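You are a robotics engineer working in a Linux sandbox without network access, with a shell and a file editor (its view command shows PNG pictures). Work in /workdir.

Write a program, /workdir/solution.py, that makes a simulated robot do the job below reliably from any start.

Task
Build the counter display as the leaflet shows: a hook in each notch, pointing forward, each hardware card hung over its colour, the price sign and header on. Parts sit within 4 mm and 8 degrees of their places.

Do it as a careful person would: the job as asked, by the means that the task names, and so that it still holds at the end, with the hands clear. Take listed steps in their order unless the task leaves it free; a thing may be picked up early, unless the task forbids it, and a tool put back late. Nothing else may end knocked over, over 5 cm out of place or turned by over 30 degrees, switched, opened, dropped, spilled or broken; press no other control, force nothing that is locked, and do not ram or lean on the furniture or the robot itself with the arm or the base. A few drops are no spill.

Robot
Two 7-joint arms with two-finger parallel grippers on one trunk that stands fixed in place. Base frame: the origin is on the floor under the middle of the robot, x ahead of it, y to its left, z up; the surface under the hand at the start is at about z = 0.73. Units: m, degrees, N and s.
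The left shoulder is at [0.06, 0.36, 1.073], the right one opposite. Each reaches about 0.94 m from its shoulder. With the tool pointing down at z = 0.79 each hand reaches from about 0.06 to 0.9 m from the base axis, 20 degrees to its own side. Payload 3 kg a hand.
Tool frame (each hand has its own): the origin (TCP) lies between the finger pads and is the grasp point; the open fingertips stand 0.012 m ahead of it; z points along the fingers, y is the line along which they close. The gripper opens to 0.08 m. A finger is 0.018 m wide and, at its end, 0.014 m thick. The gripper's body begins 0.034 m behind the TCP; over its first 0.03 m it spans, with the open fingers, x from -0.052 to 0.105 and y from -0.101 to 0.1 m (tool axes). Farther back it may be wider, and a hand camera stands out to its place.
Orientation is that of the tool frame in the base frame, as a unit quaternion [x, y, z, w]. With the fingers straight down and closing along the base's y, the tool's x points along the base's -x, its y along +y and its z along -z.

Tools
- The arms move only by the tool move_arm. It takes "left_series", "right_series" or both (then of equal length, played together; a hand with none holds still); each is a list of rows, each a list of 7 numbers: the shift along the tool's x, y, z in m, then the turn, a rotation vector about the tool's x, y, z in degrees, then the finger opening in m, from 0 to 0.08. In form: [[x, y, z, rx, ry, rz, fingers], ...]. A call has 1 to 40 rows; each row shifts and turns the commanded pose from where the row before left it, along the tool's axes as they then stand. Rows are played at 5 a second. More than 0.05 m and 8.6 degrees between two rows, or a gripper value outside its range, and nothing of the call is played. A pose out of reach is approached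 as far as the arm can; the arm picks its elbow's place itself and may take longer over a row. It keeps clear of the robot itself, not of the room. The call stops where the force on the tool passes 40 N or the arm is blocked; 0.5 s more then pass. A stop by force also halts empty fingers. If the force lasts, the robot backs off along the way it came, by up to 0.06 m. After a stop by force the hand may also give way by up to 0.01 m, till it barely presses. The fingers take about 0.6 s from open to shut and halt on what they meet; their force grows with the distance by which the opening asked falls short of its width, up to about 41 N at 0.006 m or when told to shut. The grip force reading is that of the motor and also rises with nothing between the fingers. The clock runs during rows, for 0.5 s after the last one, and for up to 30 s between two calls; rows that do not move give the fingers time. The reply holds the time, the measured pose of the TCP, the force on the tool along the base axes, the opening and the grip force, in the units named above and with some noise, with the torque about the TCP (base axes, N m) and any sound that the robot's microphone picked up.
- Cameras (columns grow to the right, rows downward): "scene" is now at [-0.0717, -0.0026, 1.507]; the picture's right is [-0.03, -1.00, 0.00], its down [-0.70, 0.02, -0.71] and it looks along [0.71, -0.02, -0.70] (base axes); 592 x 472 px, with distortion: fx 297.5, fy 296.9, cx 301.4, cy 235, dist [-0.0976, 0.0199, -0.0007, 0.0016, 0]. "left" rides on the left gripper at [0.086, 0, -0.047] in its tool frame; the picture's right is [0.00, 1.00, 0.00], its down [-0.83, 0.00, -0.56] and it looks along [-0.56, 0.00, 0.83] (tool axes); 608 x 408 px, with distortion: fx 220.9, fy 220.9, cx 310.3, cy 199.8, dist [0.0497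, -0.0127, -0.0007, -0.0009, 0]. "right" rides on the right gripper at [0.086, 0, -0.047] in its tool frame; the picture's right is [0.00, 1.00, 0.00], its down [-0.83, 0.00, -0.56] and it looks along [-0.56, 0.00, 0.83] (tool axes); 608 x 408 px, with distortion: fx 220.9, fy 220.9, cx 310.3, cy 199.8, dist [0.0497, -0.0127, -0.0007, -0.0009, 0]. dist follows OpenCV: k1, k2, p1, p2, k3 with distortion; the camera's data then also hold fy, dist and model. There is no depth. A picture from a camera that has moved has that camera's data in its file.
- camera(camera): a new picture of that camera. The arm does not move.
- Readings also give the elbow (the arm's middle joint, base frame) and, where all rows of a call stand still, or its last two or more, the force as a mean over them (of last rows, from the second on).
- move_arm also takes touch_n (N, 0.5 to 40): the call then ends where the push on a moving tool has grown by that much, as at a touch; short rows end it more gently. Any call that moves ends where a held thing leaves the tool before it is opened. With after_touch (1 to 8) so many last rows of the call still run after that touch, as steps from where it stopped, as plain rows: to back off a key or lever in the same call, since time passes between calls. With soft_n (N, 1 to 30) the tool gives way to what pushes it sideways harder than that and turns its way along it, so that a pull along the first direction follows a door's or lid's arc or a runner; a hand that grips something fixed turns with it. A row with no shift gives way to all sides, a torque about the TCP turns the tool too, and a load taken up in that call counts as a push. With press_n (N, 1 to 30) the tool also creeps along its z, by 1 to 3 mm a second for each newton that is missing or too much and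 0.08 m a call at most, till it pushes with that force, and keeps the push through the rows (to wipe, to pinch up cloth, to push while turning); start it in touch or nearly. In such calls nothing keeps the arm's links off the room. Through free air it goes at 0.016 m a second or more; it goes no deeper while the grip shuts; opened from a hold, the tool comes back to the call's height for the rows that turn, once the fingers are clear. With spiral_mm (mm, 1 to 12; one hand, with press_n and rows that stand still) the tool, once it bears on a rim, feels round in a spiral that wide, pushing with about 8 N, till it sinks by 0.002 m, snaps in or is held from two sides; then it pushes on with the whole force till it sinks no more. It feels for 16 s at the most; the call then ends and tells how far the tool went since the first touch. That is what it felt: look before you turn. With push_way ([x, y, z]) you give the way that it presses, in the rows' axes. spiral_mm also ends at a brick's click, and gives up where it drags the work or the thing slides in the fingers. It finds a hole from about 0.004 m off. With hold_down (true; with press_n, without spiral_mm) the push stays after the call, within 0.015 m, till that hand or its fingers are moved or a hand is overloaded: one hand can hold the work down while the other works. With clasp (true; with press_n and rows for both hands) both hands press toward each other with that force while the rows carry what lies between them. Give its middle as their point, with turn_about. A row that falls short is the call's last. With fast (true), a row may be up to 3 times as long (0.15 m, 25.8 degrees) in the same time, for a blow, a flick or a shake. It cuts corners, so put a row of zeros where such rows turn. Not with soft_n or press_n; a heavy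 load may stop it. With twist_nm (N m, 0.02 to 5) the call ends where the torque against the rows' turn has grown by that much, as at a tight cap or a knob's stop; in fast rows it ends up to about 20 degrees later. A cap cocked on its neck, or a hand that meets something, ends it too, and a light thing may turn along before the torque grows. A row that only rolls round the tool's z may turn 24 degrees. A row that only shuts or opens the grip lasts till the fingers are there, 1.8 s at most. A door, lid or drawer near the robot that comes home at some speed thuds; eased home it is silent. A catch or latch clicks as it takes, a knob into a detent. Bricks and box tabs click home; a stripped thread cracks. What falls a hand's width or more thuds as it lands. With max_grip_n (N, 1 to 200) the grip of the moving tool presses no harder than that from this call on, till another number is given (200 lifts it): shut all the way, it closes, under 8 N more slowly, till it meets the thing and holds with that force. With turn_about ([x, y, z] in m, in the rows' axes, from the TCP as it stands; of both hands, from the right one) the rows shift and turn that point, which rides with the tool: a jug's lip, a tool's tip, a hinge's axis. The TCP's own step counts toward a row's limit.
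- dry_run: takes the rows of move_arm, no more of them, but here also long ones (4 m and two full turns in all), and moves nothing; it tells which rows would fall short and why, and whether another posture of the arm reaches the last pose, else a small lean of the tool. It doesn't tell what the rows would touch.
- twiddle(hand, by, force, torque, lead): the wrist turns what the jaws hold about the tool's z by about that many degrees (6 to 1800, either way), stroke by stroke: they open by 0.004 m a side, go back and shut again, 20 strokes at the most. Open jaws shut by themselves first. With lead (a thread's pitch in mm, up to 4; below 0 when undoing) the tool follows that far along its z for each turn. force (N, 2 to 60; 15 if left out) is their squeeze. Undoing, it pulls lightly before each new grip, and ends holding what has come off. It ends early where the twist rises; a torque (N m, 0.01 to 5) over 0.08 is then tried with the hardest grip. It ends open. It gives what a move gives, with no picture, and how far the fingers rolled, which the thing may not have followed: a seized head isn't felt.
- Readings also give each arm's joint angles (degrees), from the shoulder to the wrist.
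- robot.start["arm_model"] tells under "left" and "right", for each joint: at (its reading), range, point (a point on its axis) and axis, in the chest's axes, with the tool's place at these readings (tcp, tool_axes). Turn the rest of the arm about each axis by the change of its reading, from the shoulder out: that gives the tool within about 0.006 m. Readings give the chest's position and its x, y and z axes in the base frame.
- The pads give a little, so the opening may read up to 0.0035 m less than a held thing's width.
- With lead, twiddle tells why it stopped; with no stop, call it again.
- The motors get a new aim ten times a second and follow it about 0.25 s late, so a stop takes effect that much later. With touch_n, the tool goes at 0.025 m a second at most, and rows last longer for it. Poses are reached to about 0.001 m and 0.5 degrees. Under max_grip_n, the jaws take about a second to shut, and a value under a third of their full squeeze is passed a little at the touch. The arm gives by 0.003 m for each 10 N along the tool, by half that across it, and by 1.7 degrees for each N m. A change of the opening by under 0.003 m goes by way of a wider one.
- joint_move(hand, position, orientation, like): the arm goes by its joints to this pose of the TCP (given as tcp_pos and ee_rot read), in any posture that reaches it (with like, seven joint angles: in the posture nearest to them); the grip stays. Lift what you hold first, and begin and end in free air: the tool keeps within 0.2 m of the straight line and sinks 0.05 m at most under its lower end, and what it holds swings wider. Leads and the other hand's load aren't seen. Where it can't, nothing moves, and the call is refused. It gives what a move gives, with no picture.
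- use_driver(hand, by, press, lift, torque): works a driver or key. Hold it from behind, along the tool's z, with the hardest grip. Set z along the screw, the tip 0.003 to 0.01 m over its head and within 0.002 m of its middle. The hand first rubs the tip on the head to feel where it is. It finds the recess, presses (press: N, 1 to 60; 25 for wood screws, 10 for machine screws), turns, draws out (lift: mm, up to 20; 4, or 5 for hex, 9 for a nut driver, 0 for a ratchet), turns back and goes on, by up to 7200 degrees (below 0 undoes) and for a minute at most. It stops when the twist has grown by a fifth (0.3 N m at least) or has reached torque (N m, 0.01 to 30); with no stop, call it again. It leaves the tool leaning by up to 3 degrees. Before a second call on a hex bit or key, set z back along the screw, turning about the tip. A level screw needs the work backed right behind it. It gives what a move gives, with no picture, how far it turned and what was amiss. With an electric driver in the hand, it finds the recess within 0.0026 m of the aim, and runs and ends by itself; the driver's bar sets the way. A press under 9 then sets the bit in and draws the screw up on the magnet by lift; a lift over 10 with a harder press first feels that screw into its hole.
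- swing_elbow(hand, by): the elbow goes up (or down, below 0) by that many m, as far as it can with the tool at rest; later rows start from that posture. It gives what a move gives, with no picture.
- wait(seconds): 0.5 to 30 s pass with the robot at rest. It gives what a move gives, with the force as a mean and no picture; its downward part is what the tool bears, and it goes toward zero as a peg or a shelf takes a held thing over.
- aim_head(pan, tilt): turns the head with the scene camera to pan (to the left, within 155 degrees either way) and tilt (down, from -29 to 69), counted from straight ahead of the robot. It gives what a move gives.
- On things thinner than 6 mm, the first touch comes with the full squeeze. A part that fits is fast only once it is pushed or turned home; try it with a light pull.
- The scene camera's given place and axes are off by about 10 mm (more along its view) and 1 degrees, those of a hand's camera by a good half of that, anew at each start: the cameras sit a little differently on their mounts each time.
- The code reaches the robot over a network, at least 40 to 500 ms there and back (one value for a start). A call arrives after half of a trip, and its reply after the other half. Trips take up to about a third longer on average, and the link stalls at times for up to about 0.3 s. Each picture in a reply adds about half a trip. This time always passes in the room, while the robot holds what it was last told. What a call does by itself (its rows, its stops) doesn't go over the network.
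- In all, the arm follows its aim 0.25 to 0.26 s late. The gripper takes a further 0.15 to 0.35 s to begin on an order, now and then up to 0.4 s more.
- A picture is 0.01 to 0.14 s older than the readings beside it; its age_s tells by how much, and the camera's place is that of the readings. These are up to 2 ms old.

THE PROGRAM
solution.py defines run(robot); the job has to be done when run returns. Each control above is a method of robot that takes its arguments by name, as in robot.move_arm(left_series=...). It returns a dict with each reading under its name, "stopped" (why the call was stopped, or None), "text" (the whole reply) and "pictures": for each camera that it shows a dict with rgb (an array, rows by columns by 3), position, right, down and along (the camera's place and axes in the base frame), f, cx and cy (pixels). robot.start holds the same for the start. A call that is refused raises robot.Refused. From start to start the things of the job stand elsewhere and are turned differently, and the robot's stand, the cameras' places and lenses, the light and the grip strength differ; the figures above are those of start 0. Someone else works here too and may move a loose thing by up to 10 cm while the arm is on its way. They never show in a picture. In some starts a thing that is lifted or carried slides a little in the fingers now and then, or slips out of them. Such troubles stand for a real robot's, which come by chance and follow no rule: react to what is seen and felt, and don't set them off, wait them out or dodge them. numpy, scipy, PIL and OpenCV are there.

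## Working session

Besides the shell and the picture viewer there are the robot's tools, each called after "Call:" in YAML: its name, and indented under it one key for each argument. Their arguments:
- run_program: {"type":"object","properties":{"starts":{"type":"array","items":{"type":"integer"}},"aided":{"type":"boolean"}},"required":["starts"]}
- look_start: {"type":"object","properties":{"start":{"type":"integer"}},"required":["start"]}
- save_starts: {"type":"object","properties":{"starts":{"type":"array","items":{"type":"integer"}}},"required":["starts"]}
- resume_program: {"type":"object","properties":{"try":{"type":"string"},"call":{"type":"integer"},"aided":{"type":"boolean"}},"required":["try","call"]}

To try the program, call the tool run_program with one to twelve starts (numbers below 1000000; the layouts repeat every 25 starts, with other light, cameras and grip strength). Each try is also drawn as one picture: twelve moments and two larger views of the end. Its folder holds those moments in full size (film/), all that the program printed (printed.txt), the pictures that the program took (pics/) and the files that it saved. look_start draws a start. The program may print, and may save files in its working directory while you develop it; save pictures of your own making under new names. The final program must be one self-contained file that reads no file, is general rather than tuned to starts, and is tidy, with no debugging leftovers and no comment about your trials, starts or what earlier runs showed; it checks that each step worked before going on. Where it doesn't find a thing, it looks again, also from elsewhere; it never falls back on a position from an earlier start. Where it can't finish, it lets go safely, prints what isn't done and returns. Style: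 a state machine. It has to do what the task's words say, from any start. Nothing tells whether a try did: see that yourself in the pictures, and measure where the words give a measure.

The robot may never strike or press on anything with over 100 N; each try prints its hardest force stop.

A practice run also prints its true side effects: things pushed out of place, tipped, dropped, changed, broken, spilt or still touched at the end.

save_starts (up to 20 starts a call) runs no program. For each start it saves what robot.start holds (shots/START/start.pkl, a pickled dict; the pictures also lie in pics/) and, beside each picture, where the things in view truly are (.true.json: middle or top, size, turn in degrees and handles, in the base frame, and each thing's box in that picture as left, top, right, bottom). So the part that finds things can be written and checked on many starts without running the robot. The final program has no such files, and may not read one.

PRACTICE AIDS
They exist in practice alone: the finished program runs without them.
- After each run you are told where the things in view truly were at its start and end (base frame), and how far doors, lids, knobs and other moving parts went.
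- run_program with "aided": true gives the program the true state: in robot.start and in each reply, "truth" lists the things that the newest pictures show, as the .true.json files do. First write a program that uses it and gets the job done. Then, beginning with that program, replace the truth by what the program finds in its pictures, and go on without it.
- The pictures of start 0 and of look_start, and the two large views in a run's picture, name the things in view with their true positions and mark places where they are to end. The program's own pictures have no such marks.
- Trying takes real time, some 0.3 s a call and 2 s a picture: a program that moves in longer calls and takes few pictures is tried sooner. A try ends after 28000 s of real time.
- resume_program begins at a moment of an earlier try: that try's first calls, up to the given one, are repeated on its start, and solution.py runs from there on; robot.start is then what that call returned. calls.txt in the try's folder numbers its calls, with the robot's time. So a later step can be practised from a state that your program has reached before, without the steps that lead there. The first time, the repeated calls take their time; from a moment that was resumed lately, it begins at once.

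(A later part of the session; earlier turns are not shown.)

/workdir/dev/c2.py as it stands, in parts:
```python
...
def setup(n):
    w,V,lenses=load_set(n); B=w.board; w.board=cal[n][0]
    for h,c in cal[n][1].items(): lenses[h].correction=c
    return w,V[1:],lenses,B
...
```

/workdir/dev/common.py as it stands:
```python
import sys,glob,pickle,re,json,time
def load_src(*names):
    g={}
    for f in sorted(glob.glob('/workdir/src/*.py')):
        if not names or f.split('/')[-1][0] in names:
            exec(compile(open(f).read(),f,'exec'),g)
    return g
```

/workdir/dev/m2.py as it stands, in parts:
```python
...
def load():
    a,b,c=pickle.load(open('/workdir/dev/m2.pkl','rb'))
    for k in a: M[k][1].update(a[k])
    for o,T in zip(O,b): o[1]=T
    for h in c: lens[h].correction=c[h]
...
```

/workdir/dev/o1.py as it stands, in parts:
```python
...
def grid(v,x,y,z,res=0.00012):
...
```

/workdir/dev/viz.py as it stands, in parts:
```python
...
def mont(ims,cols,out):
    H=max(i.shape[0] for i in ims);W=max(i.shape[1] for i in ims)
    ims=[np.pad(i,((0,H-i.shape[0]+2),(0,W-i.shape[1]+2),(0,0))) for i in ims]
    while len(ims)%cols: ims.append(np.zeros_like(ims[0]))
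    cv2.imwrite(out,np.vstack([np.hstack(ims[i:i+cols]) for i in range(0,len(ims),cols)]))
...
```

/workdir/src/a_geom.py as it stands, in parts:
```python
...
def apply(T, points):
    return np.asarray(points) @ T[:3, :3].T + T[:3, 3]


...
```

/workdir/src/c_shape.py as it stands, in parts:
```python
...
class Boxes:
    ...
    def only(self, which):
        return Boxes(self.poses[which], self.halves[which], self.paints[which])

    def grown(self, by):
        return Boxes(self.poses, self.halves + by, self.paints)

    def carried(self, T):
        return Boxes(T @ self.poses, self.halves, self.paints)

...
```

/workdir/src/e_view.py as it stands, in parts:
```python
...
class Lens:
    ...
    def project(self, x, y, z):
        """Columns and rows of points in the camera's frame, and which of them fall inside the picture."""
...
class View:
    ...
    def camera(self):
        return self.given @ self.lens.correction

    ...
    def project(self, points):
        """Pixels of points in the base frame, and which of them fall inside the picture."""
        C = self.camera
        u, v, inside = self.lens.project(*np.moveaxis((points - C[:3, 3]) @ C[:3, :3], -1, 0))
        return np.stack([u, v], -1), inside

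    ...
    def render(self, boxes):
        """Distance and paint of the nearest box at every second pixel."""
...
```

```bash
cd /workdir/dev && cat > k1.py <<'E'
from c2 import *
def drawn(w):
    b=(TABLE.only([0])+BOARD.shown+HOLDERS+PLINTH.shown).carried(w.board)
    for p in w.parts:
        if p.pose is not None: b+=p.shape.shown.carried(p.pose)
    return b
S=[]
for n in NUMS:
    w,V,lenses,B=setup(n); w.board=B
    for i,v in enumerate(V):
        t=time.time(); depth,lab=v.render(drawn(w)+v.blockers.grown(0.002)); dt=time.time()-t
        rgb=cv2.resize(v.rgb,None,fx=.5,fy=.5,interpolation=cv2.INTER_AREA).astype(np.float32)
        P=apply(inv(B),v.eye+(v.lens.grid.reshape(3,-1).T@v.camera[:3,:3].T)*np.minimum(depth,9).reshape(-1,1)).reshape(*depth.shape,3)
        lab[(abs(P[...,1])>0.55)|(P[...,0]>0.22)]=0
        for m in range(1,13):
            k=cv2.erode((lab==m).astype(np.uint8),np.ones((3,3)))>0
            if k.sum()>=4:
                px=rgb[k]; px=px[np.random.permutation(len(px))[:60]]; S.append((n,v.hand,i,m,int(k.sum()),np.median(rgb[k],axis=0),px))
    if n==27:
        pal=np.array([(0,0,0),(120,170,210),(110,130,110),(70,60,20),(0,90,220),(30,70,130),(255,255,255),(60,60,60),(200,200,200),(0,0,255),(0,255,255),(255,0,0),(0,255,0)],np.uint8)
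        mont([np.hstack([cv2.resize(V[i].rgb[...,::-1],None,fx=.5,fy=.5),pal[V[i].render(drawn(w)+V[i].blockers)[1]]]) for i in (1,3,8,14)],2,'/workdir/v/a.png')
print(dt); pickle.dump(S,open('col.pkl','wb'))
E
python k1.py && cat > k2.py <<'E'
from fake import *
S=pickle.load(open('col.pkl','rb'))
F=lambda c:np.log(c+6)
M=np.array([[1/3,1/3,1/3],[1,-1,0],[.5,.5,-1]])
board={(n,i):F(med) for n,h,i,m,c,med,px in S if m==1}
b=np.array(list(board.values()))@M.T; print('board raw',b.mean(0),b.std(0),b.min(0),b.max(0)); ref=np.mean(list(board.values()),0)
import matplotlib; matplotlib.use('Agg'); import matplotlib.pyplot as plt
fig,ax=plt.subplots(1,2,figsize=(18,9)); cols=['k','tan','gray','teal','orange','brown','pink','k','c','r','y','b','g']
for m in range(1,13):
    if not any(s[3]==m for s in S): continue
    raw=np.concatenate([F(px) for n,h,i,mm,c,med,px in S if mm==m])@M.T
    x=np.concatenate([F(px)-board[n,i]+ref for n,h,i,mm,c,med,px in S if mm==m])@M.T
    mad=lambda x:1.48*np.median(abs(x-np.median(x,0)),0)
    print(Paint(m).name.ljust(7),len(x),np.median(x,0).round(2),mad(x).round(2),'raw',mad(raw).round(2),np.percentile(x,5,0).round(2),np.percentile(x,95,0).round(2))
    x=x[np.random.permutation(len(x))[:1500]]; ax[0].scatter(x[:,1],x[:,2],s=2,c=cols[m]); ax[1].scatter(x[:,0],x[:,1],s=2,c=cols[m])
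plt.tight_layout(); plt.savefig('/workdir/v/b.png',dpi=80)
E
python k2.py
```

```text
0.007048845291137695
board raw [4.715 0.179 0.451] [0.157 0.051 0.075] [4.298 0.006 0.25 ] [5.115 0.285 0.618]Traceback (most recent call last):
  File "/workdir/dev/k2.py", line 7, in <module>
    import matplotlib; matplotlib.use('Agg'); import matplotlib.pyplot as plt
    ^^^^^^^^^^^^^^^^^
ModuleNotFoundError: No module named 'matplotlib'
```

```bash
cd /workdir/dev && python - <<'E'
s=open('k2.py').read()
s=s.replace("import matplotlib; matplotlib.use('Agg'); import matplotlib.pyplot as plt\nfig,ax=plt.subplots(1,2,figsize=(18,9)); cols=['k','tan','gray','teal','orange','brown','pink','k','c','r','y','b','g']",
"im=np.full((700,1500,3),255,np.uint8); cols=[0,(120,170,210),(150,150,150),(140,140,0),(0,120,255),(30,70,130),(255,150,255),(0,0,0),(255,255,0),(0,0,255),(0,220,220),(255,0,0),(0,200,0)]")
s=s.replace("ax[0].scatter(x[:,1],x[:,2],s=2,c=cols[m]); ax[1].scatter(x[:,0],x[:,1],s=2,c=cols[m])","\n    for l,a,b in x: cv2.circle(im,(int(350+a*170),int(400-b*170)),1,cols[m],-1); cv2.circle(im,(int(780+(l-2)*190),int(400-a*170)),1,cols[m],-1)")
s=s.replace("plt.tight_layout(); plt.savefig('/workdir/v/b.png',dpi=80)","cv2.imwrite('/workdir/v/b.png',im)")
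open('k2.py','w').write(s)
E
python k2.py; cd ..; python - <<'E'
import cv2,numpy as np
a,b=cv2.imread('v/a.png'),cv2.imread('v/b.png'); a=np.pad(a,((0,0),(0,1500-a.shape[1]),(0,0))); cv2.imwrite('v/a.png',np.vstack([a,b]))
E
```

```text
board raw [4.715 0.179 0.451] [0.157 0.051 0.075] [4.298 0.006 0.25 ] [5.115 0.285 0.618]
BOARD   18000 [4.72 0.18 0.45] [0.23 0.04 0.07] raw [0.29 0.06 0.11] [4.17 0.1  0.31] [5.05 0.25 0.58]
TABLE   18000 [ 4.48 -0.16  0.03] [0.24 0.05 0.08] raw [0.28 0.08 0.12] [ 3.86 -0.24 -0.11] [4.87 0.09 0.25]
TEAL    18000 [ 3.86 -0.25 -0.11] [0.37 0.06 0.11] raw [0.36 0.08 0.12] [ 3.29 -0.37 -0.27] [ 4.62 -0.05  0.17]
ORANGE  17798 [3.28 0.9  1.19] [0.65 0.21 0.32] raw [0.68 0.2  0.32] [2.54 0.52 0.6 ] [4.45 1.47 1.67]
BROWN   18000 [3.87 0.37 0.69] [0.39 0.07 0.15] raw [0.41 0.09 0.17] [3.14 0.23 0.43] [4.5  0.48 0.92]
WHITE   18000 [5.05 0.04 0.15] [0.3  0.04 0.08] raw [0.32 0.05 0.09] [ 4.27 -0.02  0.04] [5.39 0.15 0.39]
BLACK   10312 [3.37 0.07 0.12] [0.41 0.07 0.11] raw [0.44 0.07 0.1 ] [ 2.58 -0.1  -0.02] [4.29 0.22 0.4 ]
STEEL   646 [4.68 0.13 0.24] [0.28 0.05 0.09] raw [0.35 0.06 0.09] [3.89 0.03 0.07] [5.05 0.22 0.47]
RED     15942 [4.09 1.38 0.75] [0.26 0.38 0.3 ] raw [0.34 0.37 0.3 ] [3.68 0.17 0.15] [4.78 1.69 1.04]
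YELLOW  16088 [4.76 0.15 1.46] [0.17 0.04 0.44] raw [0.21 0.06 0.46] [4.44 0.06 0.66] [5.04 0.2  1.95]
BLUE    15831 [ 4.43 -0.55 -0.91] [0.2  0.16 0.19] raw [0.24 0.16 0.19] [ 4.1  -0.77 -1.15] [ 4.87 -0.17 -0.38]
GREEN   14353 [ 4.27 -0.74  0.2 ] [0.22 0.16 0.13] raw [0.26 0.17 0.14] [ 3.93 -0.96 -0.01] [ 4.79 -0.21  0.38]
```

View /workdir/v/a.png

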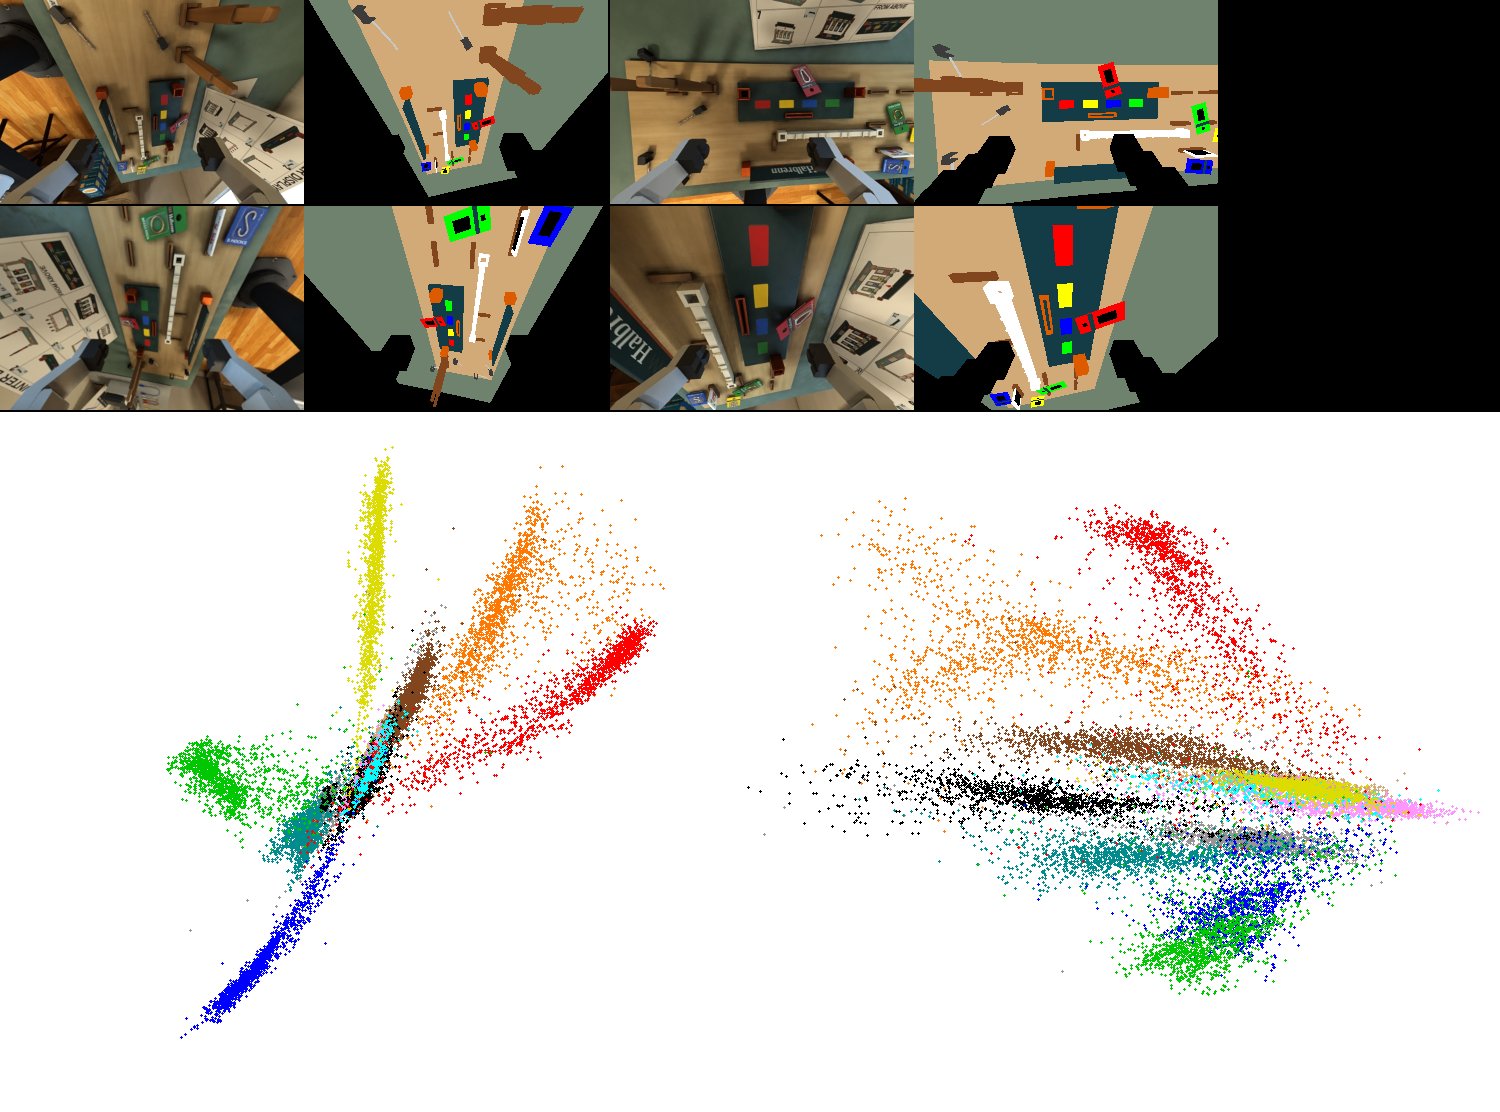

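```bash
cd /workdir/dev && cat > o2.py <<'E'
from c2 import *
ims=[]
for n in (25,27,41,38):
    w,V,lenses,B=setup(n); xs=np.arange(0.45,-0.3,-0.002); ys=np.arange(0.85,-0.85,-0.002)
    P=apply(B,np.stack([*np.meshgrid(xs,ys,indexing='ij'),np.full((len(xs),len(ys)),-0.01)],-1)); best=np.full(P.shape[:2],9.); im=np.zeros(P.shape,np.uint8)
    for v in V[:14]:
        uv,ok=v.project(P); d=np.linalg.norm(P-v.eye,axis=2); dep=v.render(v.blockers.grown(0.003))[0]
        ok&=cv2.remap(np.minimum(dep,9),(uv/2).astype(np.float32),None,cv2.INTER_NEAREST)>8
        k=ok&(d<best); im[k]=cv2.remap(v.rgb[...,::-1].copy(),uv.astype(np.float32),None,cv2.INTER_LINEAR)[k]; best[k]=d[k]
    for y in (-.7,-.6,-.26,.26,.6,.7): im[:,int((0.85-y)/0.002)]=(0,255,255)
    for x in (-.235,.235): im[int((0.45-x)/0.002)]=(0,255,255)
    ims.append(im)
mont(ims,2,'/workdir/v/a.png')
E
python o2.py
```

```text
(no output)
```

View /workdir/v/a.png

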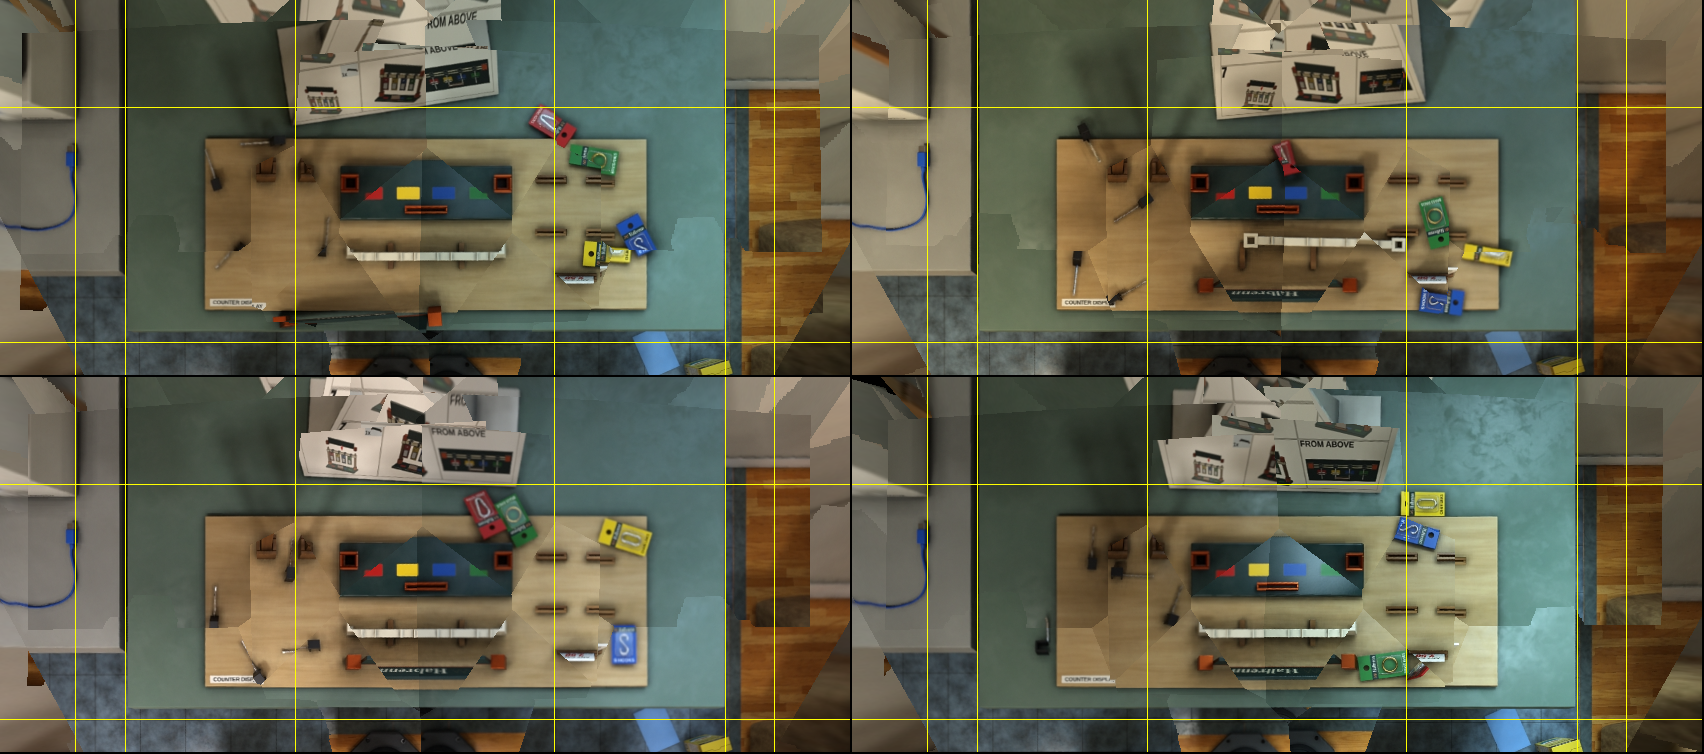

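```bash
cd /workdir/dev && cat > k3.py <<'E'
from fake import *
S=pickle.load(open('col.pkl','rb'))
F=lambda c:np.log(c+6)
M=np.array([[1/3,1/3,1/3],[1,-1,0],[.5,.5,-1]])
board={(n,i):F(med) for n,h,i,m,c,med,px in S if m==1}; ref=np.mean(list(board.values()),0)
s0=np.array([.22,.04,.055])
for m in range(1,13):
    x=np.concatenate([F(px)-board[n,i]+ref for n,h,i,mm,c,med,px in S if mm==m])@M.T
    mu=np.median(x,0); C=np.cov(x.T)
    for _ in range(30):
        d=x-mu; w=7/(4+np.einsum('ni,ij,nj->n',d,np.linalg.inv(C),d)); mu=w@x/w.sum(); C=(d*w[:,None]).T@d/len(x)
    k=s0*[1,*[1+np.linalg.norm(mu[1:])]*2]
    ev,vec=np.linalg.eigh(C/np.outer(k,k)); d=vec[:,2]*np.sqrt(max(ev[2]-1,0.1))*k; d*=np.sign(d[0])
    print(Paint(m).name.ljust(7),[tuple(int(round(a)) for a in np.exp(np.linalg.inv(M)@(mu+s*d))-6) for s in(-1,1)],np.sqrt(ev).round(2))
E
python k3.py
```

```text
BOARD   [(121, 99, 65), (148, 125, 88)] [0.15 0.52 1.26]
TABLE   [(70, 81, 70), (82, 102, 94)] [0.39 0.76 1.53]
TEAL    [(29, 38, 34), (44, 61, 63)] [0.47 1.44 1.87]
ORANGE  [(55, 15, 3), (77, 33, 15)] [0.91 2.17 2.72]
BROWN   [(54, 34, 17), (84, 59, 36)] [0.32 0.99 1.92]
WHITE   [(137, 127, 105), (189, 187, 171)] [0.19 0.79 1.76]
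BLACK   [(20, 17, 14), (34, 33, 32)] [0.62 1.16 2.42]
STEEL   [(96, 81, 63), (136, 123, 107)] [0.25 0.82 1.78]
RED     [(154, 24, 20), (142, 47, 45)] [0.38 0.69 3.76]
YELLOW  [(201, 169, 26), (190, 167, 54)] [0.22 0.54 2.67]
BLUE    [(33, 70, 150), (52, 84, 148)] [0.25 0.68 2.29]
GREEN   [(38, 102, 48), (57, 109, 67)] [0.52 1.06 2.4 ]
```

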